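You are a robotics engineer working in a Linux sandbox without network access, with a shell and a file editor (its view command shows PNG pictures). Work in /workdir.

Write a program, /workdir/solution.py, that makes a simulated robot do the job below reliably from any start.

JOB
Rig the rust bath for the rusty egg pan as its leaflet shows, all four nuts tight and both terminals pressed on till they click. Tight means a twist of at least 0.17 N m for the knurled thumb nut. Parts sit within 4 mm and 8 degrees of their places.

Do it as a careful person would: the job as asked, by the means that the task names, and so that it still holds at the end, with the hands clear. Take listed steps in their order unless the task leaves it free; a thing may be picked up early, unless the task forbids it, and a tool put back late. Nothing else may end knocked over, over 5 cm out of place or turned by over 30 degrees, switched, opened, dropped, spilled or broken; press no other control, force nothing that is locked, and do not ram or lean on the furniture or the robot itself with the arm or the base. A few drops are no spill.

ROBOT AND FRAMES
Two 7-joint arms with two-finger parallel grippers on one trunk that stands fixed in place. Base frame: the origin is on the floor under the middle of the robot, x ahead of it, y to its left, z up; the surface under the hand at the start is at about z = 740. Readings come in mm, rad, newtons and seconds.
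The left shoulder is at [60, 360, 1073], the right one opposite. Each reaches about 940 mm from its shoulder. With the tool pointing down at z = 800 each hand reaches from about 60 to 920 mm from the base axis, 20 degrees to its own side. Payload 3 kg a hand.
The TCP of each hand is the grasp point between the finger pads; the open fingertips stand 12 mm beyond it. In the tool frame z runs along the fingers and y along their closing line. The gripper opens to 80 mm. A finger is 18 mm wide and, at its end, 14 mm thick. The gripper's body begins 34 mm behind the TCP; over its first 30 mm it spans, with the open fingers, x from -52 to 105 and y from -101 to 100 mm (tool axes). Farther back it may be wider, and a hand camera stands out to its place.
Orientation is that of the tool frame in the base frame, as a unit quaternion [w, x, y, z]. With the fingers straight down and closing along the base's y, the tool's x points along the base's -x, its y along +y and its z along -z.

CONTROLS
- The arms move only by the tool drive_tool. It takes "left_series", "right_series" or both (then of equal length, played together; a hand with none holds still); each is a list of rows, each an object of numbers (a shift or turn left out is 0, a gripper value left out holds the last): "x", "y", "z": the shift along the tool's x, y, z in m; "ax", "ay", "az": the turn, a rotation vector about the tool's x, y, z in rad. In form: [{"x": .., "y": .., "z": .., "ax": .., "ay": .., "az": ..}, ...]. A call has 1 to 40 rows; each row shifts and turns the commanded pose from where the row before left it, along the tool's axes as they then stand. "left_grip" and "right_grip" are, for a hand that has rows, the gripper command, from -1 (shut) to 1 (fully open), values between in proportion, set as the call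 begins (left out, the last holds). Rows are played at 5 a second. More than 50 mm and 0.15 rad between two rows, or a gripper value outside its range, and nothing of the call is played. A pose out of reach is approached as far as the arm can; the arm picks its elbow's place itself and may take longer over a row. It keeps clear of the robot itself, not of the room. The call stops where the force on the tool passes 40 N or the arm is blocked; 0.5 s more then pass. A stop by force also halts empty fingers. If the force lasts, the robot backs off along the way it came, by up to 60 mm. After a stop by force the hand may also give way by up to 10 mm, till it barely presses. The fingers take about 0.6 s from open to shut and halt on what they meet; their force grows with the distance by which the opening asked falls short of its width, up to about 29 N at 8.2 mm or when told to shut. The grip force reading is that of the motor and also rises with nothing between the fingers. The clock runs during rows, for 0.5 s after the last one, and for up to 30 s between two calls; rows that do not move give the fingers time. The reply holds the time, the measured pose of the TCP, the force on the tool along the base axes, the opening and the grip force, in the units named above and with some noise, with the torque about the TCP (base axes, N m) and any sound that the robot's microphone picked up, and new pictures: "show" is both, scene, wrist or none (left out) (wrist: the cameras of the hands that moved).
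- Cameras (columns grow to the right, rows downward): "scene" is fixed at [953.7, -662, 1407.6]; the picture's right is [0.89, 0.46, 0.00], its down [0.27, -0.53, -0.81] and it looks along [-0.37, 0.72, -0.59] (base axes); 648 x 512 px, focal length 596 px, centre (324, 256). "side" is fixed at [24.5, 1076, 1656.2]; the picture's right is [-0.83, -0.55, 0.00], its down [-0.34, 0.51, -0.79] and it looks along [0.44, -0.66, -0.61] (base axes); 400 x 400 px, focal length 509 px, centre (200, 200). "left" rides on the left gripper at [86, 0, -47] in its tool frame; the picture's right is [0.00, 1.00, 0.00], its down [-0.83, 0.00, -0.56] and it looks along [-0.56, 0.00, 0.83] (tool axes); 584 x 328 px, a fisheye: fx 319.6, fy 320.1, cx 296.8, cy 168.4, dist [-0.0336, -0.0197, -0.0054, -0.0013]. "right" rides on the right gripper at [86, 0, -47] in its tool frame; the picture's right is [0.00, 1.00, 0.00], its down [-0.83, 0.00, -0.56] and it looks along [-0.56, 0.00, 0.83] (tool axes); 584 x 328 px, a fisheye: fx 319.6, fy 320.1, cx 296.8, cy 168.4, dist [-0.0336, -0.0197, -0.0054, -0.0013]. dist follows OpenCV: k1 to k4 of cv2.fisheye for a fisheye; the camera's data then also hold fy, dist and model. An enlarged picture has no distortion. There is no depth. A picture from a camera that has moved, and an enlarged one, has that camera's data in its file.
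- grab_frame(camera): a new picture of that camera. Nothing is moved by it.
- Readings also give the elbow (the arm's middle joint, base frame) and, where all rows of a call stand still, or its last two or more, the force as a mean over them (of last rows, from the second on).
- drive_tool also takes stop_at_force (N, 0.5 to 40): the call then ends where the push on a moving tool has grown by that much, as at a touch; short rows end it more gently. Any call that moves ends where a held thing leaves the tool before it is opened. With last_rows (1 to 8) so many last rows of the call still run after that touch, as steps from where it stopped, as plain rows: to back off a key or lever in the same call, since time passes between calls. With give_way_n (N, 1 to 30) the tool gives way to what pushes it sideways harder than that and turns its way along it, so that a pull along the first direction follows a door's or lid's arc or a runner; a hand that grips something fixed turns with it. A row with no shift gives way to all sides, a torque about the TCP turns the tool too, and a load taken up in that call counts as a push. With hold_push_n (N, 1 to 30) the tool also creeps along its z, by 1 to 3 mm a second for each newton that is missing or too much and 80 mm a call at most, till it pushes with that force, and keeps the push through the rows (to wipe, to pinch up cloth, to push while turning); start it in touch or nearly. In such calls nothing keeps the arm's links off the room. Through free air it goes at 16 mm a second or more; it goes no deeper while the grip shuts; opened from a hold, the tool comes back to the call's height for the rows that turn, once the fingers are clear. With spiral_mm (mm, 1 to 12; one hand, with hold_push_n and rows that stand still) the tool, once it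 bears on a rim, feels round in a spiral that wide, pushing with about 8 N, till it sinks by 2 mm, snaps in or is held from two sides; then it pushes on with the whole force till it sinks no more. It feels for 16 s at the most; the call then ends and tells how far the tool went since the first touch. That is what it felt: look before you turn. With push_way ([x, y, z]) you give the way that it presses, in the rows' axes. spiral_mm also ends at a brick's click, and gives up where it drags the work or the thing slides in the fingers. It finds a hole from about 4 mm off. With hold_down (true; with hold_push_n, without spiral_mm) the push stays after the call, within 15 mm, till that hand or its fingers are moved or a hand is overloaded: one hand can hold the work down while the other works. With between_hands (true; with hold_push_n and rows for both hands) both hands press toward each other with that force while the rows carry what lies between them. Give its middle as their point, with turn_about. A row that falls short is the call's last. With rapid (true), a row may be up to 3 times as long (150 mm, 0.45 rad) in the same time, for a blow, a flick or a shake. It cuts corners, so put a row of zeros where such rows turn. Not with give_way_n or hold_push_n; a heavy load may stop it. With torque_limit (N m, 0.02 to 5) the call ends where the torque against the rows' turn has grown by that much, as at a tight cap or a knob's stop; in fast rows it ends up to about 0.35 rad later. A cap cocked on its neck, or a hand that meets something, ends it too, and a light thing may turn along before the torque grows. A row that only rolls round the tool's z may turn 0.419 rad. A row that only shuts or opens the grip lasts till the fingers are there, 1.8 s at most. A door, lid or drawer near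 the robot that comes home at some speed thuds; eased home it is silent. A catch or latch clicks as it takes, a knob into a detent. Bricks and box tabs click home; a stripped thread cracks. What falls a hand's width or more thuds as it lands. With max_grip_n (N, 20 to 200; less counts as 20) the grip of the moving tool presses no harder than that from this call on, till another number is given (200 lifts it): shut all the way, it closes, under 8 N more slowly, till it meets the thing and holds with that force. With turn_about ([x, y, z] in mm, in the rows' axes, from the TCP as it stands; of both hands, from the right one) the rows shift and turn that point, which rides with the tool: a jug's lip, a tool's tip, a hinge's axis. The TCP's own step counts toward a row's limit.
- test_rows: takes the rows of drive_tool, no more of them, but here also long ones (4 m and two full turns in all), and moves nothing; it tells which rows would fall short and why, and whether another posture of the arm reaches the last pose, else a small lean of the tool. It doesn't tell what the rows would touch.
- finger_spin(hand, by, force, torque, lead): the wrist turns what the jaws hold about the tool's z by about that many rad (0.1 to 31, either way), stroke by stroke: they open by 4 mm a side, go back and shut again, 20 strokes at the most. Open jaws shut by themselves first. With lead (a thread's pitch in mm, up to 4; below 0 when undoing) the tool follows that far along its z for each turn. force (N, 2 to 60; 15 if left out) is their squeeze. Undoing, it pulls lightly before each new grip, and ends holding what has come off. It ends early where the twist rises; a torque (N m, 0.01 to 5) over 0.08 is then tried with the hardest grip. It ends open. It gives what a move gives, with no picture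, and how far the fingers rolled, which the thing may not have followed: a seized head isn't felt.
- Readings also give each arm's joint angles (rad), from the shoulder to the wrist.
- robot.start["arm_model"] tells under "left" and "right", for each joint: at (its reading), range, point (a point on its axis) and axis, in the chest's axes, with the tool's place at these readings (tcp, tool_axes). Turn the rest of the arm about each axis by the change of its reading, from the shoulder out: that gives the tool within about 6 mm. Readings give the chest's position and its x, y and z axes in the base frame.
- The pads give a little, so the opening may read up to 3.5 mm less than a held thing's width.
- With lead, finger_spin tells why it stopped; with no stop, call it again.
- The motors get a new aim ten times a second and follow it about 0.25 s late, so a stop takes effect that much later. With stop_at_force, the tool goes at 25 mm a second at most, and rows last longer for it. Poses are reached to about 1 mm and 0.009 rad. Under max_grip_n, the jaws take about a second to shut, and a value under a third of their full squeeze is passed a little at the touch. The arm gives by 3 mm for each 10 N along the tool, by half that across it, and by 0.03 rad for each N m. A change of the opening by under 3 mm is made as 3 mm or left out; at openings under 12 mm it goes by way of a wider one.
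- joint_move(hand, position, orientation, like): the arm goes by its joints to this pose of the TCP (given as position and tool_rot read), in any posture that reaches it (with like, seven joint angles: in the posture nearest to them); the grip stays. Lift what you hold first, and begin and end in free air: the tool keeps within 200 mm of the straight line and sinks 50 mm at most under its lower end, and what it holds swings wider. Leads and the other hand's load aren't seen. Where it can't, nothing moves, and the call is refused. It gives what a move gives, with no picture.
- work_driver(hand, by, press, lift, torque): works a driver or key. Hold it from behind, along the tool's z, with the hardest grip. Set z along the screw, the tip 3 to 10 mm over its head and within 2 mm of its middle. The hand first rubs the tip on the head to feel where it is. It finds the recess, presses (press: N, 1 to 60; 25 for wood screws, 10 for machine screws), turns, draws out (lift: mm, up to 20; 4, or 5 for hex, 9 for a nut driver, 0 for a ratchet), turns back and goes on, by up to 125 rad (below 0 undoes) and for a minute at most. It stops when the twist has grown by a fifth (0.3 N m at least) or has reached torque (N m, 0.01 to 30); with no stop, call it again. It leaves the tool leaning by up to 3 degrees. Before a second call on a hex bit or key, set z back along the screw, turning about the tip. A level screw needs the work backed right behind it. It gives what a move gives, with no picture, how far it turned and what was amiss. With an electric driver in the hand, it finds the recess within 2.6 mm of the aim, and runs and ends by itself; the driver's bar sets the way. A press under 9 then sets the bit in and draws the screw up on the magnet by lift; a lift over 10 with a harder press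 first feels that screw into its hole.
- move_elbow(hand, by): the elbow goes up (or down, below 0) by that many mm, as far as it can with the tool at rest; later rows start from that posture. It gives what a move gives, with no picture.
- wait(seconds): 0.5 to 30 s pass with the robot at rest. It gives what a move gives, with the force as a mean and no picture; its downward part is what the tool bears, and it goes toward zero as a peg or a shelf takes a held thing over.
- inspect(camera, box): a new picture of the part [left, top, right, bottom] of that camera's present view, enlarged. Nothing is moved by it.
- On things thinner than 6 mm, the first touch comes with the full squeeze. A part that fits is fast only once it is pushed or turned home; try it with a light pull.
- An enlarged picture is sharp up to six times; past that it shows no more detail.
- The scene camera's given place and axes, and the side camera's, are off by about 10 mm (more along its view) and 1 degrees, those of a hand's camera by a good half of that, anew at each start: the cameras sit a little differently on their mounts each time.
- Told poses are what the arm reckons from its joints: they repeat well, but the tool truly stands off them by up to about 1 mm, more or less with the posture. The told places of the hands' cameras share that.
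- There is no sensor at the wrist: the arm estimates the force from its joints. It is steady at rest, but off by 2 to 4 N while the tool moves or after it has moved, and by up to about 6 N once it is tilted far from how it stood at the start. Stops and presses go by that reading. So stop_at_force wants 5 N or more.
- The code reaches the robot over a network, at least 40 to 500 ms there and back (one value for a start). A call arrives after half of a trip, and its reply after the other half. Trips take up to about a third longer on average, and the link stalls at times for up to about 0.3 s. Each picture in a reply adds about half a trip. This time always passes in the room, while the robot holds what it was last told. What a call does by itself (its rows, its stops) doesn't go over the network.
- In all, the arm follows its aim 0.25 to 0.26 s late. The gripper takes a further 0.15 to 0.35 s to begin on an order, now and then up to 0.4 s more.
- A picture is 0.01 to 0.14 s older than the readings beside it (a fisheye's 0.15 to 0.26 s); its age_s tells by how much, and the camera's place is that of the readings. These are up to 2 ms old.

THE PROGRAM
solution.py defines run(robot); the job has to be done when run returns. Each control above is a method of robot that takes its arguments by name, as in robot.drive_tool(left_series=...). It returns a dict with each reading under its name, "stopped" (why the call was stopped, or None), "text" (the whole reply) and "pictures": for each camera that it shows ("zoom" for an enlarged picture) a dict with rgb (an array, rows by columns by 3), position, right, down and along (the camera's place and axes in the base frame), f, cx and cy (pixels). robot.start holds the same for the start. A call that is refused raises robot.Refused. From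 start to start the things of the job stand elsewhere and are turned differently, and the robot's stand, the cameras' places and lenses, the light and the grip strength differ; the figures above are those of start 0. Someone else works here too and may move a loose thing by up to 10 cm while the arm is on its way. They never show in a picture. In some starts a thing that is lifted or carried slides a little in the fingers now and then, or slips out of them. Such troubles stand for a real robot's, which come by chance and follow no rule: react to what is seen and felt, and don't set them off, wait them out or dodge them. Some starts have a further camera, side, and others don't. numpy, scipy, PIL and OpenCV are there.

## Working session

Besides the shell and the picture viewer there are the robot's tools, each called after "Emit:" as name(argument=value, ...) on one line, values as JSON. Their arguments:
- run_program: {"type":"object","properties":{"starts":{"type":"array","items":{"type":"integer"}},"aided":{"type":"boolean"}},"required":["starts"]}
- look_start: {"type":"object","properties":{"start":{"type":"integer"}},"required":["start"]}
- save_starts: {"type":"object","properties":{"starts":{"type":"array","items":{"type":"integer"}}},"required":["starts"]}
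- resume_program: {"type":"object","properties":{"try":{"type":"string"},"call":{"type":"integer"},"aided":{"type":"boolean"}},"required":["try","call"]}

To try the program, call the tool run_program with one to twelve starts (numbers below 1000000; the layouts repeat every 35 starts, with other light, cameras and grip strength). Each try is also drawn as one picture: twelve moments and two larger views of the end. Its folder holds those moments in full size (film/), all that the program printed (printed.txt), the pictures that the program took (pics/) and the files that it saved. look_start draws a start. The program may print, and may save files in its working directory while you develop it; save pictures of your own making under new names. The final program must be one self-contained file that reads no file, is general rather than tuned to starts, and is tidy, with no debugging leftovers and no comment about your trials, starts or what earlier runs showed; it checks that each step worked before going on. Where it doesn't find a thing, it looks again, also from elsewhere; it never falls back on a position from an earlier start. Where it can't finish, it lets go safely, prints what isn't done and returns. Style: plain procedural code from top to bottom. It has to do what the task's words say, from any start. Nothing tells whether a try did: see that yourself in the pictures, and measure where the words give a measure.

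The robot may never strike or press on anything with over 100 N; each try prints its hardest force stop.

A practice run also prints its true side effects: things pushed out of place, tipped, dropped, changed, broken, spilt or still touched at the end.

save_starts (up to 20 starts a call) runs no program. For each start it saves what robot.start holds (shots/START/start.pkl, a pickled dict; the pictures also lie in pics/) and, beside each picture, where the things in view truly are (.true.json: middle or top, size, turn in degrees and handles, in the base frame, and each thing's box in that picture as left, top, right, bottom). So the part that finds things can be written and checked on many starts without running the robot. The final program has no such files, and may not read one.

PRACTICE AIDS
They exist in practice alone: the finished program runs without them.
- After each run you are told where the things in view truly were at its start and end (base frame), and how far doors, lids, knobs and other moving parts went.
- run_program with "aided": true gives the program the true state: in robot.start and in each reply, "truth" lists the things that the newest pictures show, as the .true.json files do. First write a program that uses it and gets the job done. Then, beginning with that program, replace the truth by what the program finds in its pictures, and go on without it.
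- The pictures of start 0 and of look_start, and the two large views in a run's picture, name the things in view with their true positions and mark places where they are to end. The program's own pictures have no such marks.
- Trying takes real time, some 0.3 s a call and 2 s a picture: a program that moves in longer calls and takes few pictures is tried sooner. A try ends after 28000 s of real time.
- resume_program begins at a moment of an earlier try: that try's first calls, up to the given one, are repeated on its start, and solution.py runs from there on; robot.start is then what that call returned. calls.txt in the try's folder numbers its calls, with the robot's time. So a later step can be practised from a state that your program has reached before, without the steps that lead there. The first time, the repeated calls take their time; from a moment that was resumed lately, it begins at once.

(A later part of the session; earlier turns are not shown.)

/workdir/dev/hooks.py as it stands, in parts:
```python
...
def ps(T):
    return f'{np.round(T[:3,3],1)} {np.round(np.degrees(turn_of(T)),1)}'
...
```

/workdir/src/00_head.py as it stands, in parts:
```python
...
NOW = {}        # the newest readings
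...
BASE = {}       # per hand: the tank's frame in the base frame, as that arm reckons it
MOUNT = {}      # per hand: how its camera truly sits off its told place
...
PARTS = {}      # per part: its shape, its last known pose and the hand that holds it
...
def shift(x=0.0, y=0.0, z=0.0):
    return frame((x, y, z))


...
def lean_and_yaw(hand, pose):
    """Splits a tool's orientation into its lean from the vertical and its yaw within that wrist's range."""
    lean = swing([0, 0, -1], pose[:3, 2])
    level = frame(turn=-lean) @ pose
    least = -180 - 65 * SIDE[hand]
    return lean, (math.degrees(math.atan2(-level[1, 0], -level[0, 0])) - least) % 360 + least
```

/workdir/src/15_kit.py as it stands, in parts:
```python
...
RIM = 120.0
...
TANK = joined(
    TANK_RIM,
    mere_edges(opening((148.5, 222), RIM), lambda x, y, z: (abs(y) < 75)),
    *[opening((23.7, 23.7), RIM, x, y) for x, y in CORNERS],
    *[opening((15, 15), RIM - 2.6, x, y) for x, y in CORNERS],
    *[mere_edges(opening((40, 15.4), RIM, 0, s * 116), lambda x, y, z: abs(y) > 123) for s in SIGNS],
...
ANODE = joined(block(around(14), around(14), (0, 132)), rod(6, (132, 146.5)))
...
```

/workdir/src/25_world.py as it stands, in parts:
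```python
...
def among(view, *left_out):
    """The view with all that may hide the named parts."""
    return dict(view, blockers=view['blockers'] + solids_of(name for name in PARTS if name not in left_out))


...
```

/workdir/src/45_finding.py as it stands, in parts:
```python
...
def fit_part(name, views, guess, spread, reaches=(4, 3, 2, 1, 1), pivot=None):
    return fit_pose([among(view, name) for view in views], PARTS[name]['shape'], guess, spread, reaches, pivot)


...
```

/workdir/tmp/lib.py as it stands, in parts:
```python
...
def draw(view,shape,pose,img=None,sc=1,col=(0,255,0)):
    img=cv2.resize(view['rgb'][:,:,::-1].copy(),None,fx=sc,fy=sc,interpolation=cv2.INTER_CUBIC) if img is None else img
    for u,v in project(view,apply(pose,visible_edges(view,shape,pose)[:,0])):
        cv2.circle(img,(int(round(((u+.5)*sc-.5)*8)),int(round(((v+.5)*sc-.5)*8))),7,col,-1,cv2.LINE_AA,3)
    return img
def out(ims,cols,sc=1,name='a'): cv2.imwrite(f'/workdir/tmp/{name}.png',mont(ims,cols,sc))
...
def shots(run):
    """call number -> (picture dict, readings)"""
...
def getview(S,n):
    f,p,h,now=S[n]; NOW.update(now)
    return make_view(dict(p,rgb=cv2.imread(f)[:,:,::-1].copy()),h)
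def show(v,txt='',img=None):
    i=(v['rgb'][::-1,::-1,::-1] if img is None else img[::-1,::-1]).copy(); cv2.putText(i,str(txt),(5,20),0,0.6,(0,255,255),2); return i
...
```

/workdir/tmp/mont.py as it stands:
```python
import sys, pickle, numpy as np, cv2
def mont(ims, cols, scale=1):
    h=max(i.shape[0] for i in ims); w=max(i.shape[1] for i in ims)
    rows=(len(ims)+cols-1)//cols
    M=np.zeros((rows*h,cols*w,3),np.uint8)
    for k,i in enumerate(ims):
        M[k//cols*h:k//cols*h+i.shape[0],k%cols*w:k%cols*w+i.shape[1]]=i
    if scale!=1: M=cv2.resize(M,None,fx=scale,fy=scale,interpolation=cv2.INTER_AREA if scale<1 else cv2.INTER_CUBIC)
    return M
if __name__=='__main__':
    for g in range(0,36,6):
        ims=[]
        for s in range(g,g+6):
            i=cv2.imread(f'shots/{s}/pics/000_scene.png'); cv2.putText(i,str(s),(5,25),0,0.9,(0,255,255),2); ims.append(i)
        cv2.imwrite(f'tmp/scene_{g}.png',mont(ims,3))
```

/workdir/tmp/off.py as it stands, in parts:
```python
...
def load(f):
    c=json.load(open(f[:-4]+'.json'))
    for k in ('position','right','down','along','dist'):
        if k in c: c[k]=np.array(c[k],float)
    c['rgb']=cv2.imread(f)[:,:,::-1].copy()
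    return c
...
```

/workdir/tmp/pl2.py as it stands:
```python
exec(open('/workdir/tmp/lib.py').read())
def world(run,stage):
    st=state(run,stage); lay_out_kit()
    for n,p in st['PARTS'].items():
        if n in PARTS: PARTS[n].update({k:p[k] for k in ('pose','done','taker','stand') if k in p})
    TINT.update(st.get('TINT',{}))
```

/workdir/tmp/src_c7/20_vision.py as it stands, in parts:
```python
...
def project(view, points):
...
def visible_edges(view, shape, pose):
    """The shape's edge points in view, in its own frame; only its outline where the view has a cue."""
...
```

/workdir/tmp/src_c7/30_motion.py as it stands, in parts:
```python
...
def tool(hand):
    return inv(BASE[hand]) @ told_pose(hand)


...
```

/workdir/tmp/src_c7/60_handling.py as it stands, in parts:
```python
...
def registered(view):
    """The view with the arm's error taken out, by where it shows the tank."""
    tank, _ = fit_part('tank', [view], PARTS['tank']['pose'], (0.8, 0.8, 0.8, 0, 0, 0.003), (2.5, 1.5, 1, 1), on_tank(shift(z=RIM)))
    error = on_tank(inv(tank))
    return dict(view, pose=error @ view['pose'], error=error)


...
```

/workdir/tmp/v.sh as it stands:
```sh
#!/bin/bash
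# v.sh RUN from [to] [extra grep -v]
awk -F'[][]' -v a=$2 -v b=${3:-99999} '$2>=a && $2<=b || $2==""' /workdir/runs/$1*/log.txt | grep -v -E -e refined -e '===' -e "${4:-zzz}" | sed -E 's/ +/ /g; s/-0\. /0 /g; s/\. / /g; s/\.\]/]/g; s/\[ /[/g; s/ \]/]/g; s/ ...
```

```bash
cd /workdir && cat > tmp/fx.py <<'E'
import sys,pickle,glob,numpy as np
np.set_printoptions(suppress=True,linewidth=200,precision=1)
d=sorted(glob.glob('/workdir/runs/'+sys.argv[1]+'*'))[-1]; L=pickle.load(open(d+'/log.pkl','rb')); h=sys.argv[4] if len(sys.argv)>4 else 'right'
st=pickle.load(open(d+'/state_pan.pkl','rb')); B=np.linalg.inv(st['BASE'][h])
for n,c,a,r in L:
    if int(sys.argv[2])<=n<=int(sys.argv[3]) and h+'_position' in r and c not in('inspect','test_rows'):
        p=B[:3,:3]@r[h+'_position']+B[:3,3]
        print(n,c[:6],*[f'{k.split("_")[0]}={v:.2g}' for k,v in a.items() if not isinstance(v,(str,list))],f"t{r['time_s']:.0f}",p,'F',np.array(r[h+'_ft_force']),'M',r[h+'_wrist_torque'],'w',r[h+'_gripper_width'],'g',r[h+'_finger_force'],(r.get('stopped') or '')[:50],r.get('heard') or '')
E
python3 tmp/fx.py 025_start38 117 124; python3 tmp/fx.py 025_start39 136 152; cat runs/025_start39/printed.txt | head -8; python3 - <<'E'
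import pickle,glob
# all width changes while holding: look for slides
for d in sorted(glob.glob('/workdir/runs/025*')):
    L=pickle.load(open(d+'/log.pkl','rb'))
    print(d[-7:],[ (n,r['stopped'][:42]) for n,c,a,r in L if r.get('stopped') and 'left the tool' in r['stopped']], [(n,r['heard']) for n,c,a,r in L if r.get('heard') and 'snap' not in str(r['heard'])])
E
```

```text
117 drive_ right=-0.15 t186 [  35.6 -240.2  177.9] F [-0.3 -0.1  1.7] M [0.07, -0.06, -0.02] w 34.2 g 0.1  
118 drive_ t188 [  35.  -240.4  161. ] F [1.7 0.  1.9] M [0.1, 0.23, -0.02] w 34.2 g 0.0  
120 drive_ stop=10 t190 [  36.  -239.8  126.1] F [-1.1 -0.4  0.9] M [0.05, -0.19, 0.01] w 34.2 g 0.1  
121 drive_ right=-1 t192 [  36.  -239.9  126.6] F [0.2 0.3 2.6] M [-0.09, 0.0, -0.03] w 13.8 g 33.6 stopped in row 1 (right hand): the force on the to 
122 drive_ t193 [  36.1 -240.1  171.3] F [ 0.2  1.2 -1.3] M [-0.15, 0.06, -0.16] w 13.8 g 34.1  
123 drive_ t197 [-58.8  89.8 259.7] F [-0.1 -1.3 -1. ] M [0.2, 0.02, -0.04] w 13.8 g 34.5  
139 drive_ right=1 t206 [  16.7 -240.2  220.1] F [ 0.8  1.9 -0.3] M [-0.11, 0.33, 0.04] w 80.1 g 0.0  
141 drive_ right=-0.15 t208 [  34.6 -240.4  177.8] F [-0.4  1.4  1. ] M [-0.19, -0.01, 0.02] w 33.6 g 0.1  
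142 drive_ t209 [  33.9 -241.   160.3] F [0.2 0.9 0.9] M [-0.13, 0.21, -0.07] w 33.6 g 0.1  
144 drive_ stop=10 t211 [  34.2 -240.6  126.3] F [-0.4  1.6  0.3] M [-0.13, -0.04, -0.15] w 33.6 g 0.1  
145 drive_ right=-1 t212 [  34.2 -240.6  126.3] F [-0.3  1.8  0.3] M [-0.09, -0.01, -0.15] w 14.0 g 37.7  
146 drive_ t214 [  33.5 -240.7  170.9] F [ 0.2  2.  -2. ] M [-0.16, 0.09, -0.16] w 4.5 g 37.9  
147 drive_ t218 [-57.1  89.4 259.8] F [ 1.6  1.8 -2.3] M [-0.05, 0.44, -0.08] w 4.5 g 38.0  
150 drive_ t219 [-58.   89.9 254.6] F [ 0.1  1.7 -1.6] M [-0.23, 0.15, -0.09] w 4.5 g 37.9  
151 drive_ stop=8 t224 [-58.   90.3 169.3] F [ 0.8  1.2 -1.1] M [-0.12, 0.15, -0.15] w 4.5 g 38.0 stopped in row 22 (right hand): the force on the t 
Trying again: the screen 1 slipped out of the fingers.
Trying again: the right hand was stopped on its way.
Trying again: the anode 2 was not found.
Trying again: the anode 2 was not found.
Trying again: the anode 2 was not found.
Trying again: the anode 2 was not found.
Trying again: the anode 2 was not found.
Trying again: the anode 2 was not found.
start35 [] []
start36 [(367, 'stopped in row 4 (left hand): the held thi')] []
start37 [] []
start38 [] []
start39 [(51, 'stopped in row 4 (left hand): the held thi')] [(181, 'thud, thud')]
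start41 [] []
start42 [] []
start43 [(51, 'stopped in row 4 (left hand): the held thi'), (168, 'stopped in row 5 (right hand): the held th'), (501, 'stopped in row 3 (right hand): the held th')] [(599, 'thud')]
start44 [] []
start45 [(72, 'stopped in row 4 (left hand): the held thi')] []
start46 [] []
start65 [] []
```

```bash
cd /workdir && python3 - <<'E'
import re,glob,numpy as np
for f in sorted(glob.glob('/workdir/runs/02[2345]*/log.txt')):
    for l in open(f):
        m=re.match(r'\[(\d+)\] (gauge|regauge): (.*?) q=([\d.]+) (\[.*?\]) (\[.*?\]) d=\[(.*?)\] \[(.*?)\]',l)
        if m and '65' not in f and not('39' in f and int(m[1])>150):
            d=np.array(m[7].split(),float); r=np.array(m[8].split(),float)
            if float(m[4])<0.4 or abs(d).max()>2 or abs(r).max()>2.5: print(f[14:25],m[1],m[2],m[3],m[4],d,r)
E
```

```text
022_start0/ 58 gauge screen 1 0.40 [-1.7 -0.3  3. ] [ 0.  -1.8  0.1]
022_start0/ 61 gauge screen 1 0.72 [ 1.8  0.1 -2.9] [-0.1  1.9 -0.1]
023_start0/ 275 regauge thermometer 0.28 [ 0.1 -0.   0. ] [-0. -0. -0.]
023_start0/ 351 regauge thermometer 0.36 [ 0.1 -0.   0.1] [-0.  0. -0.]
023_start0/ 391 gauge short link 1 0.33 [-0.8  0.   0.7] [-0.   1.1  0. ]
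023_start0/ 649 gauge black cap 0.31 [-0.1  0.  -0. ] [ 0.  -0.1 -0. ]
023_start0/ 652 gauge black cap 0.31 [-0.2 -0.1 -0.1] [-0.  0. -0.]
023_start0/ 654 gauge black cap 0.38 [ 0.1 -0.   0.2] [ 0.   0.1 -0. ]
023_start0/ 664 gauge black cap 0.30 [-0.4 -0.  -0.4] [ 0.  0. -0.]
023_start0/ 667 gauge black cap 0.38 [-0.   0.  -0.1] [-0.  0.  0.]
023_start0/ 669 gauge black cap 0.35 [0.2 0.  0.1] [-0. -0.  0.]
023_start0/ 672 gauge black cap 0.39 [ 0.1 -0.1 -0. ] [ 0. -0. -0.]
023_start0/ 677 gauge black cap 0.35 [-0.2 -0.  -0.2] [-0.   0.1 -0. ]
023_start30 595 regauge nut 3 0.25 [ 0. -0.  0.] [-0. -0. -0.]
024_start40 471 regauge nut 4 0.39 [ 0.2 -0.   0.2] [-0.   0.1 -0. ]
024_start43 177 gauge bridge 0.60 [ 1.  -0.6 -0.7] [ 0.  -3.6  0. ]
024_start43 303 regauge thermometer 0.26 [0.3 0.  0.3] [-0. -0.  0.]
024_start43 430 gauge terminal link 0.37 [ 0.1 -0.2  0.7] [-0.  -0.9 -0.1]
024_start43 497 gauge nut 2 0.28 [0.4 0.  0.4] [0. 0. 0.]
024_start43 500 gauge nut 2 0.31 [ 0.3 -0.   0.2] [ 0.   0.1 -0. ]
024_start43 502 gauge nut 2 0.29 [ 0.7 -0.   0.6] [-0.   0.1 -0. ]
025_start35 54 gauge screen 1 0.68 [-2.1  0.4 -2.2] [-0.   0.5 -0.2]
025_start36 583 regauge black cap 0.37 [-0.2 -0.  -0.2] [-0.  -0.1  0. ]
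025_start39 76 gauge screen 1 0.77 [ 2.5 -0.4  0.8] [ 0.3  0.7 -0.2]
025_start41 155 gauge anode 3 0.00 [-0.  0.  0.] [-0.  0. -0.]
025_start41 378 gauge long link 0.29 [-0.2 -0.   0.6] [ 0.  1. -0.]
025_start41 439 gauge terminal link 0.49 [-1.1 -0.1 -2.8] [-0.   0.7 -0.1]
025_start41 558 regauge nut 4 0.22 [-0. -0.  0.] [ 0.  0. -0.]
025_start42 31 gauge pan 0.66 [-0.5  0.   5.5] [-0.   0.3  0.1]
025_start42 54 gauge screen 1 0.69 [-2.2  0.3 -2.2] [ 0.   0.4 -0.1]
025_start42 328 gauge long link 0.39 [-1.3  0.1 -0.1] [-0.   1.1  0. ]
025_start42 349 gauge terminal link 0.32 [-0.7  0.2 -0.2] [-0.  -0.2 -0.1]
025_start42 404 gauge nut 2 0.28 [0.6 0.  0.2] [-0.  -0.1  0. ]
025_start42 543 regauge black cap 0.31 [ 0.  0. -0.] [-0.   0.1  0. ]
025_start42 625 regauge black cap 0.28 [0.2 0.  0.1] [-0.  -0.2  0. ]
025_start43 563 gauge nut 3 0.26 [-0.   0.  -0.1] [ 0.  -0.3 -0. ]
025_start43 567 gauge nut 3 0.35 [0.3 0.  0.4] [-0.   0.6 -0. ]
025_start44 103 gauge anode 1 0.00 [-0.7  0.   1. ] [-0.  0.  0.]
025_start44 124 gauge anode 2 0.00 [-0.1 -0.  -0. ] [ 0.  -0.1 -0. ]
025_start44 145 gauge anode 3 0.00 [0. 0. 0.] [-0.  0.  0.]
025_start44 256 regauge thermometer 0.33 [-0.1  0.  -0.1] [-0.  -0.5 -0. ]
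025_start45 54 gauge screen 1 0.73 [-2.1 -0.2  1.4] [-0.  -0.  -0.3]
025_start46 62 gauge screen 1 0.71 [0.9 0.6 2.8] [ 0.  -0.3  0.2]
025_start46 198 gauge bridge 0.37 [0.4 0.4 0.1] [-0.  -0.3  0. ]
```

```bash
cd /workdir && python3 - <<'E'
import sys,glob,cv2
sys.path.insert(0,'tmp')
from mont import mont
fs=[]
for r,n in (('025_start44',103),('025_start41',155),('025_start42',404),('025_start41',558),('025_start42',625),('025_start41',378)):
    fs+=sorted(glob.glob(f'runs/{r}/ov_{n:04d}_*'))[:2]
print(fs)
cv2.imwrite('tmp/a.png',mont([cv2.imread(f) for f in fs],4,.62))
E
W=200 tmp/v.sh 025_start44 95 112;  W=200 tmp/v.sh 025_start42 393 415
```

```text
['runs/025_start44/ov_0103_001_0.jpg', 'runs/025_start44/ov_0103_001_1.jpg', 'runs/025_start41/ov_0155_001_0.jpg', 'runs/025_start41/ov_0155_001_1.jpg', 'runs/025_start42/ov_0404_001_0.jpg', 'runs/025_start41/ov_0558_004_0.jpg', 'runs/025_start42/ov_0625_004_0.jpg', 'runs/025_start41/ov_0378_002_0.jpg', 'runs/025_start41/ov_0378_002_1.jpg']
[98] gauge: anode 1 q=0.71 [56.2 89.7 133.3] [-0.1 0.5 0] d=[-0.2 -0.2 -0.6] [0 0.6 -0.1] [-0.4 0.6 0.1] [0 0 0.1] [0.2 0.1 0] [0 0 0.1]
[101] > stopped in row 5 (right hand): touch
[103] gauge: anode 1 q=0.00 [58.5 89.8 13.7] [0.1 -0.2 0] d=[-0.7 0 1] [0 0 0] [-0.1 0.2 0] [0 0 0] [0.1 0.1 0] [0 0 0.1]
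[103] let go anode 1 [58.6 89.6 13.7] [0.1 -0.2 0] lean 1 w 14.0 F [-0.6, 0.7, -1.1]
[107] fasten: anode 1 q=0.55 [58.2 89.8 13.4] [-0.2 -0.1 0.2] d=[0.2 -0.2 -0.6] [-0.2 -0.1 0.2] [-0.2 0.3 0.2] [0 0 0] [0.3 0.1 0] [0 0 0.1]
[107] --- advance anode 2 t 170.1
[110] check_rack: anode 2 q=0.72 [35.3 -240.1 0] [-0.1 -0.6 0.8] d=[0.3 -0.1 0] [-0.1 -0.6 0.8]
[394] search: nut 2 cover=0.92 q=0.79 heart=[92.4 -292.6 10.5] axis=[0 0 1] from=[91 -294 5]
[396] PLAN nut 2 right size 25.5 seat pick [92.4 -292.6 16] [-17.1 179.2 0] lean 0 0 0.3s
[399] grasp: nut 2 q=0.84 [92.5 -292.8 0] [0 0 10.9] d=[0 -0.2 0] [0 0 -0]
[404] gauge: nut 2 q=0.28 [-57.8 89.8 173.3] [0.2 0 69.8] d=[0.6 0 0.2] [0 -0.1 0] [0.1 0.4 0.3] [0 0 0]
[404] refit: anode 2 q=0.59 [-57.9 89.9 13.6] [0.1 0.1 0.1] d=[0.1 -0.2 0] [0.1 -0.1 0] [0.1 0.4 0.3] [0 0 0]
[408] gauge: nut 2 q=0.76 [-57.8 89.4 158.8] [0.3 -0.3 69.8] d=[0.3 -0.1 0.2] [0 -0.4 0] [0.1 0.3 0.3] [0 0 0]
[409] > finger_spin fingers rolled: 17.628 | strokes: 7
[410] > finger_spin fingers rolled: 15.708 | strokes: 6
[411] > finger_spin fingers rolled: 4.904 | strokes: 4 | stopped: the twist at the wrist rose to the torque asked for
[411] let go nut 2 [-58 88.5 152.5] [0.3 0.1 87.7] lean 0 w 37.2 F [-0.9, 0.3, 0.7]
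[414] fasten: nut 2 q=0.82 [-58.1 89.3 152.2] [0.1 -0.2 70] d=[-0.7 -0.2 0.2] [0 -0.2 0] [-0.1 0 0] [0 0 0]
[414] --- advance nut 3 t 1052.4
```

View /workdir/tmp/a.png

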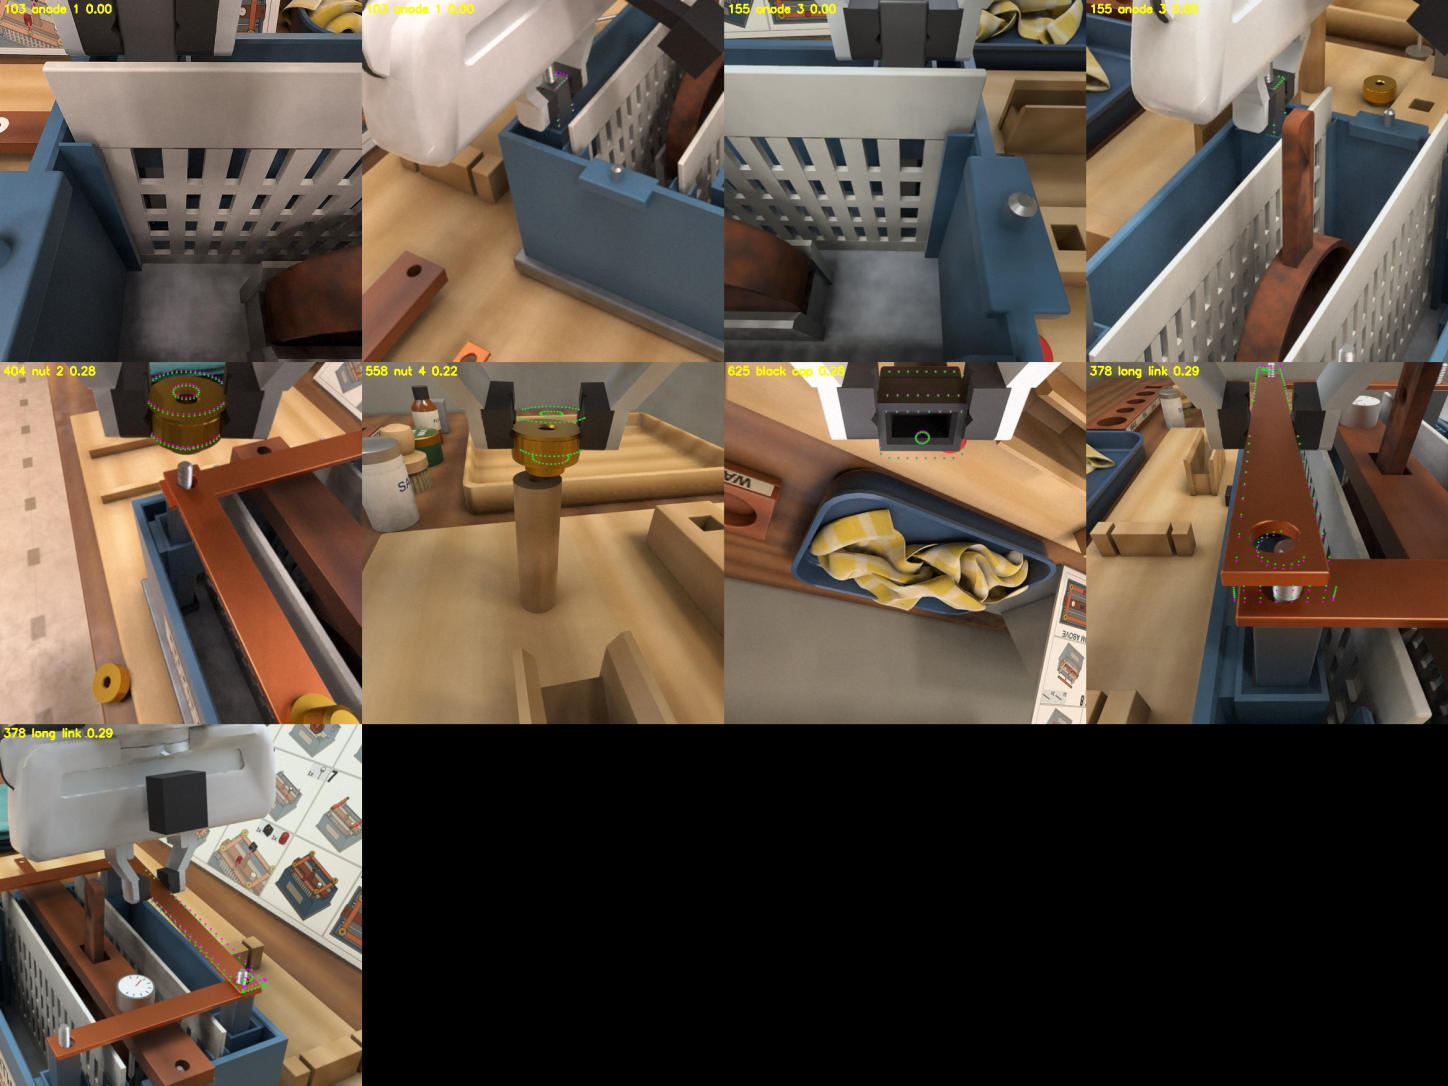

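```bash
cd /workdir && W=200 tmp/v.sh 025_start65 88 175 | head -48; python3 tmp/fx.py 025_start65 95 125 left
```

```text
[88] gauge: screen 2 q=0.72 [34.7 0.7 11.8] [-0.5 -0.1 -0.2] d=[0.8 -0.1 0.6] [0 -0.3 0] [0.6 0.7 -0.5] [0 0 0] [0.2 0.2 0] [0 0 -0.1]
[88] let go screen 2 [34.1 0.1 12.3] [-0.5 -0.1 -0.2] lean 0 w 2.9 F [0.6, 1.1, 5.4]
[92] fasten: screen 2 q=0.98 [31.2 0.9 14.1] [0 0.6 0.2] d=[-1.8 0.9 0.1] [0 0.6 0.2] [0.4 1 0.6] [0 0 -0] [0.3 0.3 -0.1] [0 0 -0.1]
[92] --- advance anode 1 t 152.9
[99] check_rack: anode 1 q=0.61 [35.1 -186.3 0] [0.4 -0.6 0.4] d=[0.1 -1.3 0] [0.4 -0.6 0.4]
[102] grasp: anode 1 q=0.73 [35.3 -187.7 0] [0.4 -0.5 0.4] d=[0.2 -1.5 0] [0 0.1 0]
[110] gauge: anode 1 q=0.58 [53.2 89.7 134.2] [-0.2 0.7 0.1] d=[2.3 -0.4 -0.7] [0.1 0.7 0] [-0.2 0.2 0.1] [0 0 0.1] [0.2 0 0.3] [0 0 -0]
[113] gauge: anode 1 q=0.56 [57.7 90.7 127.8] [0.2 0.1 0.1] d=[0.1 0 0] [-0.1 -0.3 0] [-0.2 0.5 0] [0 0 0.1] [0.4 0.2 0.4] [0 0 -0]
[115] > stopped in row 7 (left hand): touch
[117] gauge: anode 1 q=0.57 [57 87.8 116.8] [-0.1 0.5 0] d=[-0.1 0.2 0] [-0.1 0.3 0] [-0.3 -0.2 0] [0 0 0] [0.4 0 0.4] [0 0 -0]
[120] gauge: anode 1 q=0.59 [57.2 89.3 128.5] [0.2 0.3 0] d=[0.4 0 0] [0 0.1 0] [-0.2 0 0.1] [0 0 0] [0.4 0.1 0.4] [0 0 -0]
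[122] > stopped in row 7 (left hand): touch
[124] gauge: anode 1 q=0.54 [56.3 88.5 118] [-0.2 0.6 0] d=[0.6 0.1 -0.5] [0 0.8 0] [-0.2 -0.1 0] [0 0 0] [0.3 0.1 0.4] [0 0 -0]
[129] follow_tank [1.6 1.4 0] [0 0 0.2]
[132] gauge: anode 1 q=0.54 [59.5 91.6 133.7] [0.2 -0.2 -0.3] d=[0.8 0.1 -0.9] [0 -0.2 0] [0.6 -0.3 0.3] [0 0 -0.1] [-0.1 0.1 0] [0 0 -0]
[134] > stopped in row 6 (left hand): touch
[136] gauge: anode 1 q=0.53 [59.1 91.8 122.1] [0.2 -0.2 0.3] d=[0.1 0 -0.5] [0 -0.1 0] [0.5 -0.2 0.2] [0 0 -0.1] [-0.1 0 0] [0 0 0]
[139] gauge: anode 1 q=0.54 [58.8 92.1 127.8] [0.4 -0.1 0.3] d=[0.1 0 0.4] [0 0 0] [0.7 -0.4 0.3] [0 0 -0.1] [0 0.1 0] [0 0 0]
[141] > stopped in row 25 (left hand): touch
[143] gauge: anode 1 q=0.56 [55.9 87.5 26.5] [-0.3 0.8 -0.2] d=[-0.5 0 0.5] [0 1 -0] [0 0 0] [0 0 0] [-0.2 0 -0.1] [0 0 0]
[146] gauge: anode 1 q=0.54 [55.9 86.8 128.3] [-0.2 1.4 -0.2] d=[0.9 -0.2 0.3] [0 0.5 0] [0.9 -0.4 0.4] [0 0 -0] [-0.1 0.1 0] [0 0 0]
[149] gauge: anode 1 q=0.53 [58.7 91.2 128.6] [-0.2 0.4 0.2] d=[-0.1 0 -0.9] [0 0.1 0] [0.5 -0.1 0.2] [0 0 -0.1] [-0.2 0.1 0] [0 0 0]
[151] > stopped in row 7 (left hand): touch
[153] gauge: anode 1 q=0.55 [60.6 91.8 122.2] [0.1 -0.2 0.2] d=[-0.1 0.3 -0.4] [0 -0.2 0] [0.6 -0.3 0.3] [0 0 -0.1] [-0.1 0 0] [0 0 0]
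[158] follow_tank [1.1 0.5 0] [0 0 -0.3]
[158] TROUBLE the anode 1 does not go down onto its seat
[162] regauge: anode 1 q=0.51 [34.5 -187.7 37.8] [0.2 -0.3 0.6] d=[-0.1 -0.1 -0.1] [0 -0.1 0]
[164] > stopped in row 4 (left hand): touch
[167] > stopped in row 4 (left hand): touch
[171] > stopped in row 4 (left hand): touch
[171] let go anode 1 [31.9 -186.9 2.2] [0.5 -0.5 0.3] lean 3 w 14.0 F [-1.8, 2.3, 1.1]
[173] --- advance anode 1 t 260.1
96 drive_ t160 [-104.9  222.1  382.7] F [0.2 1.4 1. ] M [-0.06, -0.1, -0.17] w 79.9 g 0.0  
98 drive_ left=1 t164 [  16.6 -185.5  221.8] F [-0.6  1.1 -0.3] M [-0.05, -0.23, -0.16] w 79.9 g 0.1  
100 drive_ left=-0.15 t166 [  33.7 -187.4  177.4] F [-0.2  2.4 -1. ] M [-0.25, -0.18, -0.16] w 34.4 g 0.1  
101 drive_ t167 [  34.  -187.2  160.5] F [-1.  -0.3  0. ] M [0.03, -0.27, -0.07] w 34.4 g 0.0  
103 drive_ stop=10 t170 [  34.5 -188.3  126.1] F [0.  1.9 1.3] M [-0.22, -0.04, 0.06] w 34.4 g 0.0  
104 drive_ left=-1 t171 [  34.6 -188.3  126.3] F [0.2 1.9 1.4] M [-0.33, -0.04, 0.04] w 14.0 g 42.8  
105 drive_ t172 [  34.  -188.6  170.7] F [-0.8  1.2 -2.9] M [-0.2, -0.25, -0.11] w 14.0 g 42.9  
106 drive_ t176 [ 57.6  90.2 259.3] F [-2.5  1.8 -0.9] M [-0.13, -0.38, -0.06] w 14.0 g 43.1  
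108 drive_ right=1 t180 [ 57.8  90.3 259.7] F [ 0.4  1.9 -1. ] M [-0.09, -0.09, -0.12] w 14.0 g 42.8  
111 drive_ t182 [ 60.9  90.2 253.4] F [ 0.5  0.3 -0.9] M [-0.03, -0.19, -0.01] w 14.0 g 42.7  
114 drive_ t183 [ 60.8  90.2 253.5] F [ 0.4  0.3 -1. ] M [-0.03, -0.2, -0.01] w 14.0 g 43.3  
115 drive_ stop=8 t185 [ 61.2  88.4 242.4] F [ 0.3  0.9 -1.8] M [-0.21, -0.1, -0.19] w 14.0 g 42.8 stopped in row 7 (left hand): the force on the too 
118 drive_ t187 [ 61.1  89.1 253.9] F [ 1.5  0.8 -1.9] M [-0.04, 0.11, -0.26] w 14.0 g 42.8  
121 drive_ t189 [ 61.9  90.7 253.6] F [0.8 1.2 0.4] M [-0.16, 0.05, -0.07] w 14.0 g 42.9  
122 drive_ stop=14 t191 [ 61.5  89.2 243.1] F [ 0.9 -0.9  0. ] M [-0.25, -0.29, -0.21] w 14.0 g 43.2 stopped in row 7 (left hand): the force on the too 
125 drive_ t193 [ 60.6  90.5 253.2] F [ 0.7  1.5 -2.1] M [-0.17, 0.17, -0.22] w 14.0 g 42.6  
```

```bash
cd /workdir && cat > tmp/t1.py <<'E'
exec(open('/workdir/tmp/pl2.py').read())
r='025_start65'; S=shots(r); world(r,'screen2'); ims=[]
for n,T in ((112,shift(57.7,90.7,127.8)),(116,shift(57,87.8,116.8)),(135,shift(59.1,91.8,122.1)),(142,shift(55.9,87.5,26.5))):
    PARTS['anode 1']['pose']=None
    vs=[registered(getview(S,k)) for k in (n,n+1)]
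    T2,q=fit_part('anode 1',vs,T,(3,3,3,.03,.03,.03),(4,3,2,1,1),T@shift(z=126)); print(n,ps(T2),q,ps(tool('left')),[ps(v['error']) for v in vs])
    for v in vs:
        im=draw(among(v,'tank'),TANK,np.eye(4),sc=2,col=(0,255,255)); im=draw(among(v,'anode 1'),ANODE,T2,im,sc=2)
        c=project(v,(58,90,125))*2; c=np.clip(c,180,1168-180).astype(int)
        ims.append(show(v,n,im[c[1]-180:c[1]+180,c[0]-180:c[0]+180]))
out(ims[0::2]+ims[1::2],4,1)
E
python3 tmp/t1.py
```

```text
112 [ 57.7  90.  128. ] [ 0.2 -0.1 -0.8] 0.5859835028682098 [ 60.9  90.2 253.4] [  0.  179.7   0.4] ['[-0.2 -0.2  0. ] [0.  0.  0.1]', '[0.4 0.2 0.4] [ 0.  0. -0.]']
116 [ 57.   87.7 116.9] [-0.1  0.5 -1.4] 0.6195269369003603 [ 61.2  88.4 242.4] [  0.  179.8  -0.2] ['[-0.3 -0.2 -0. ] [0. 0. 0.]', '[0.4 0.  0.4] [ 0.  0. -0.]']
135 [ 59.6  91.8 122.5] [ 0.3 -0.2 -1.4] 0.6144942155429475 [ 62.4  91.7 245.7] [ -0.7 178.4   0.2] ['[-0.3 -0.   0. ] [0.  0.  0.1]', '[0.5 0.1 0.3] [ 0.  0. -0.]']
142 [57.3 87.5 26.1] [-0.   0.3  0.3] 0.5516925751883099 [ 61.7  88.2 151.1] [  0.2 178.4  -0.7] ['[-0.2  0.1 -0.2] [0. 0. 0.]', '[0.4 0.1 0.3] [ 0.  0. -0.]']
```

View /workdir/tmp/a.png

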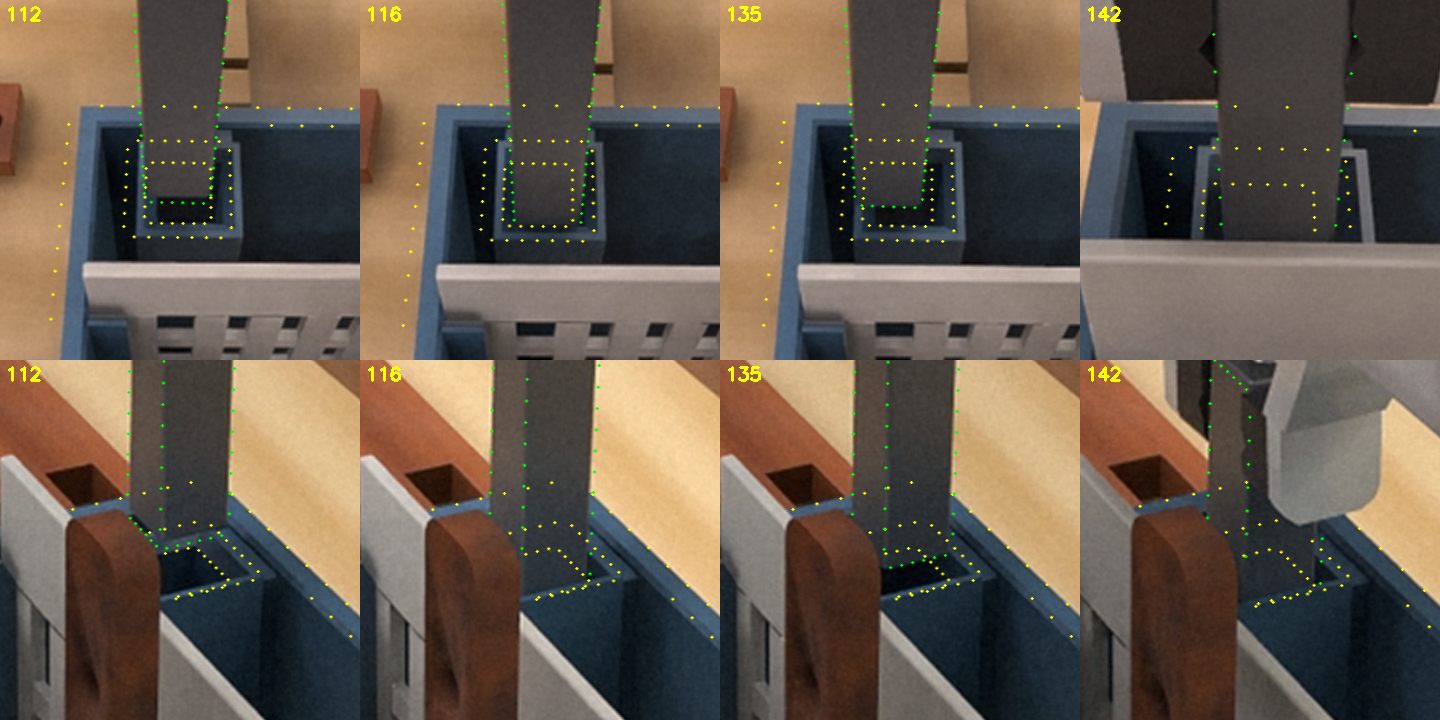

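```bash
cd /workdir && cat > tmp/t1.py <<'E'
exec(open('/workdir/tmp/pl2.py').read())
for r in ('024_start65','025_start65'):
    S=shots(r); world(r,'screen2')
    print(r,'L',ps(BASE['left']),ps(MOUNT['left']),'R',ps(BASE['right']),ps(MOUNT['right']))
    for n in sorted(S):
        if n>118: break
        v=getview(S,n); h=S[n][2]
        if len(visible_edges(among(v,'tank'),TANK,np.eye(4)))<60: continue
        for k in PARTS:
            if k.startswith(('screen','pan')): PARTS[k]['pose']=PARTS[k]['seat'] if n>90 else None
        fits=[fit_part('tank',[v],shift(x,y),(2,2,1,0,0,0.003),(3,2,1.5,1,1),shift(z=RIM)) for x in (-3,0,3) for y in (-3,0,3)]
        T,q=max(fits,key=lambda f:f[1]); T0,q0=fit_part('tank', [v], np.eye(4), (0.8, 0.8, 0.8, 0, 0, 0.003), (2.5, 1.5, 1, 1), shift(z=RIM))
        if h=='left': print(n,h,np.round(tool(h)[:3,3]),round(lean_and_yaw(h,tool(h))[1]),np.round(T[:3,3],1),f'{q:.2f}  plain',np.round(T0[:3,3],1),f'{q0:.2f}',np.round(NOW['left_joint angles'],1))
E
python3 tmp/t1.py
```

```text
024_start65 L [560.1 206.6 752.7] [ 0.   0.  -0.2] [ 2.   0.3 -5.9] [ 0.6 -0.4  0.3] R [559.3 205.9 752.2] [0.  0.  0.3] [ 14.2   6.3 -12.4] [-0.5 -0.1 -0.8]
3 left [ 33.  -5. 282.] 0 [-0.1  0.1 -0.1] 0.97  plain [-0.1  0.1 -0.1] 0.97 [0.1 0.4 0.1 1.6 0.1 1.7 0.3]
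5 left [-44. -48. 275.] 50 [ 0.  -1.3  0.5] 0.83  plain [ 0.  -1.3  0.5] 0.83 [ 0.3 -0.1  0.2  2.3  0.   0.9  1.3]
7 left [-41.  32. 279.] -40 [-0.5 -0.4 -0.1] 0.84  plain [-0.4 -0.3 -0.1] 0.85 [ 0.3 -0.1  0.   2.3 -0.   1.  -0.4]
9 left [ 20.  44. 279.] -120 [ 0.  -0.   0.1] 0.84  plain [ 0. -0.  0.] 0.84 [ 0.3 -0.  -0.   2.2 -0.1  0.9 -1.8]
31 left [-104.  223.  383.] -65 [-0.8  1.7 -0.3] 0.71  plain [-0.7  1.4 -0.5] 0.66 [ 0.1 -0.6 -0.4  2.5  0.2  1.1 -1.5]
36 left [-104.  223.  384.] -65 [-0.8  1.8 -0.1] 0.81  plain [-0.6  1.5 -0.5] 0.73 [ 0.1 -0.6 -0.4  2.5  0.2  1.1 -1.5]
40 left [-104.  223.  384.] -65 [-0.8  1.6 -0.4] 0.71  plain [-0.7  1.3 -0.7] 0.67 [ 0.1 -0.6 -0.4  2.5  0.2  1.1 -1.5]
45 left [105.   0. 265.] 0 [-0.4 -0.1  0.5] 0.95  plain [-0.4 -0.   0.5] 0.94 [ 0.3  0.4 -0.1  1.7  0.1  1.3  0.2]
52 left [-34.  45. 251.] -90 [-0.4  0.1  0.5] 0.81  plain [-0.4  0.1  0.5] 0.81 [ 0.1 -0.1  0.2  2.4  0.   0.9 -1.4]
57 left [-33.  44. 132.] -90 [-1.3 -0.8 -0.3] 0.79  plain [-0.6 -0.4  0.5] 0.84 [ 0.1  0.1  0.2  2.5 -0.   0.6 -1.3]
61 left [-33.  43. 191.] -90 [-0.5 -0.2  0.4] 0.78  plain [-0.4 -0.2  0.4] 0.78 [ 0.1 -0.   0.2  2.4  0.   0.7 -1.4]
65 left [160.  -1. 265.] 0 [-0.6  0.2  0.1] 0.91  plain [-0.6  0.1  0.2] 0.94 [0.2 0.6 0.1 1.4 0.  1.4 0.2]
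72 left [ 33.  44. 252.] -90 [-0.5 -0.1 -0.4] 0.79  plain [-0.4 -0.1 -0.4] 0.79 [-0.1  0.1  0.3  2.2 -0.   0.9 -1.4]
77 left [ 33.  43. 132.] -90 [-1.1 -0.6  0.1] 0.89  plain [-0.9 -0.6 -0. ] 0.88 [-0.1  0.3  0.3  2.2 -0.1  0.6 -1.3]
81 left [ 32.  43. 191.] -90 [-0.6 -0.6 -0.6] 0.75  plain [-0.6 -0.6 -0.6] 0.76 [-0.1  0.2  0.3  2.2 -0.1  0.8 -1.3]
98 left [ 59.  91. 260.] 0 [-0.8 -1.  -0.1] 0.82  plain [-0.8 -1.  -0.1] 0.80 [-0.3  0.1  0.4  2.1 -0.1  0.9  0.1]
107 left [ 58.  89. 198.] 0 [-0.7 -1.3 -0.2] 0.79  plain [-0.3  0.4 -0.2] 0.36 [-0.3  0.2  0.4  2.1 -0.1  0.8  0.2]
025_start65 L [559.8 206.9 752.2] [0.  0.  0.5] [ 1.8 -0.5 -5.6] [ 0.5 -0.2 -0.5] R [559.5 206.  752.5] [0.  0.  0.1] [ 14.2   6.2 -12.7] [-0.6 -0.1 -0.7]
3 left [ 33.  -5. 284.] 0 [0.3 0.  0.2] 0.94  plain [0.2 0.  0.2] 0.92 [0.1 0.4 0.1 1.6 0.1 1.7 0.3]
5 left [-45. -48. 275.] 50 [-0.1 -2.  -0. ] 0.83  plain [-0.1 -1.9 -0. ] 0.83 [ 0.3 -0.1  0.2  2.3  0.   0.9  1.3]
7 left [-40.  32. 280.] -40 [-0.3 -0.3 -0.3] 0.82  plain [-0.3 -0.3 -0.3] 0.82 [ 0.3 -0.1  0.   2.3 -0.   1.  -0.4]
9 left [ 21.  43. 279.] -120 [0.  0.  0.2] 0.80  plain [0.  0.  0.2] 0.80 [ 0.3 -0.  -0.   2.2 -0.1  0.9 -1.8]
31 left [-104.  223.  384.] -65 [ 0.4  1.5 -1.3] 0.68  plain [ 0.4  0.4 -1.2] 0.50 [ 0.1 -0.6 -0.4  2.5  0.2  1.1 -1.4]
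36 left [-104.  223.  384.] -65 [ 0.2  1.9 -0.8] 0.82  plain [ 0.2 -0.2 -0.7] 0.55 [ 0.1 -0.6 -0.4  2.5  0.2  1.1 -1.4]
40 left [-104.  223.  384.] -65 [ 0.4  1.6 -1.2] 0.69  plain [ 0.4  0.5 -1.2] 0.50 [ 0.1 -0.6 -0.4  2.5  0.2  1.1 -1.4]
45 left [105.   0. 265.] 0 [-0.6 -1.9  0.2] 0.90  plain [-0.6 -0.1 -0. ] 0.64 [ 0.3  0.4 -0.1  1.7  0.1  1.3  0.2]
53 left [-34.  45. 251.] -90 [-0.2  0.1  0.4] 0.80  plain [-0.1  0.1  0.4] 0.80 [ 0.1 -0.1  0.2  2.4  0.   0.9 -1.4]
58 left [-32.  46. 132.] -90 [-1.3 -0.7 -0.1] 0.81  plain [-0.1 -0.6  0.2] 0.51 [ 0.1  0.1  0.2  2.5 -0.1  0.6 -1.3]
61 left [-33.  46. 248.] -89 [-0.1 -0.1  0.2] 0.79  plain [-0.1 -0.1  0.2] 0.79 [ 0.1 -0.1  0.2  2.4  0.   0.9 -1.3]
66 left [-33.  45. 134.] -90 [-1.2 -0.7 -0.2] 0.80  plain [-0.1 -0.7  0.1] 0.52 [ 0.1  0.1  0.2  2.5 -0.1  0.5 -1.3]
70 left [-34.  45. 193.] -90 [-0.5 -0.2  0.2] 0.72  plain [-0.5 -0.2  0.2] 0.72 [ 0.1 -0.   0.2  2.4 -0.   0.7 -1.3]
74 left [159.   0. 264.] 0 [-0.6 -2.6  0.1] 0.70  plain [-0.6  0.2 -0. ] 0.59 [0.2 0.6 0.1 1.4 0.  1.4 0.2]
82 left [ 33.  45. 251.] -90 [-0.2 -0.8 -0.6] 0.72  plain [-0.2 -0.7 -0.4] 0.70 [-0.1  0.1  0.3  2.2 -0.   0.9 -1.3]
87 left [ 34.  45. 132.] -90 [-1.3 -1.3  0.3] 0.90  plain [-0.6 -0.7  0.5] 0.50 [-0.1  0.3  0.3  2.2 -0.1  0.6 -1.3]
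91 left [ 33.  45. 190.] -90 [-0.5 -1.  -0.8] 0.79  plain [-0.4 -1.  -0.8] 0.80 [-0.1  0.2  0.3  2.2 -0.1  0.8 -1.3]
109 left [ 58.  90. 260.] 0 [ 0.3 -2.7 -0.2] 0.73  plain [ 0.2 -0.1 -0.1] 0.39 [-0.3  0.1  0.4  2.1 -0.   0.9  0.2]
112 left [ 61.  90. 253.] 0 [ 0.2 -2.3 -0.1] 0.74  plain [ 0.2  0.2 -0. ] 0.40 [-0.3  0.1  0.4  2.1 -0.1  0.9  0.2]
116 left [ 61.  88. 242.] 0 [ 0.4 -2.3 -0.2] 0.64  plain [0.3 0.2 0. ] 0.35 [-0.3  0.1  0.4  2.1 -0.1  0.9  0.2]
```

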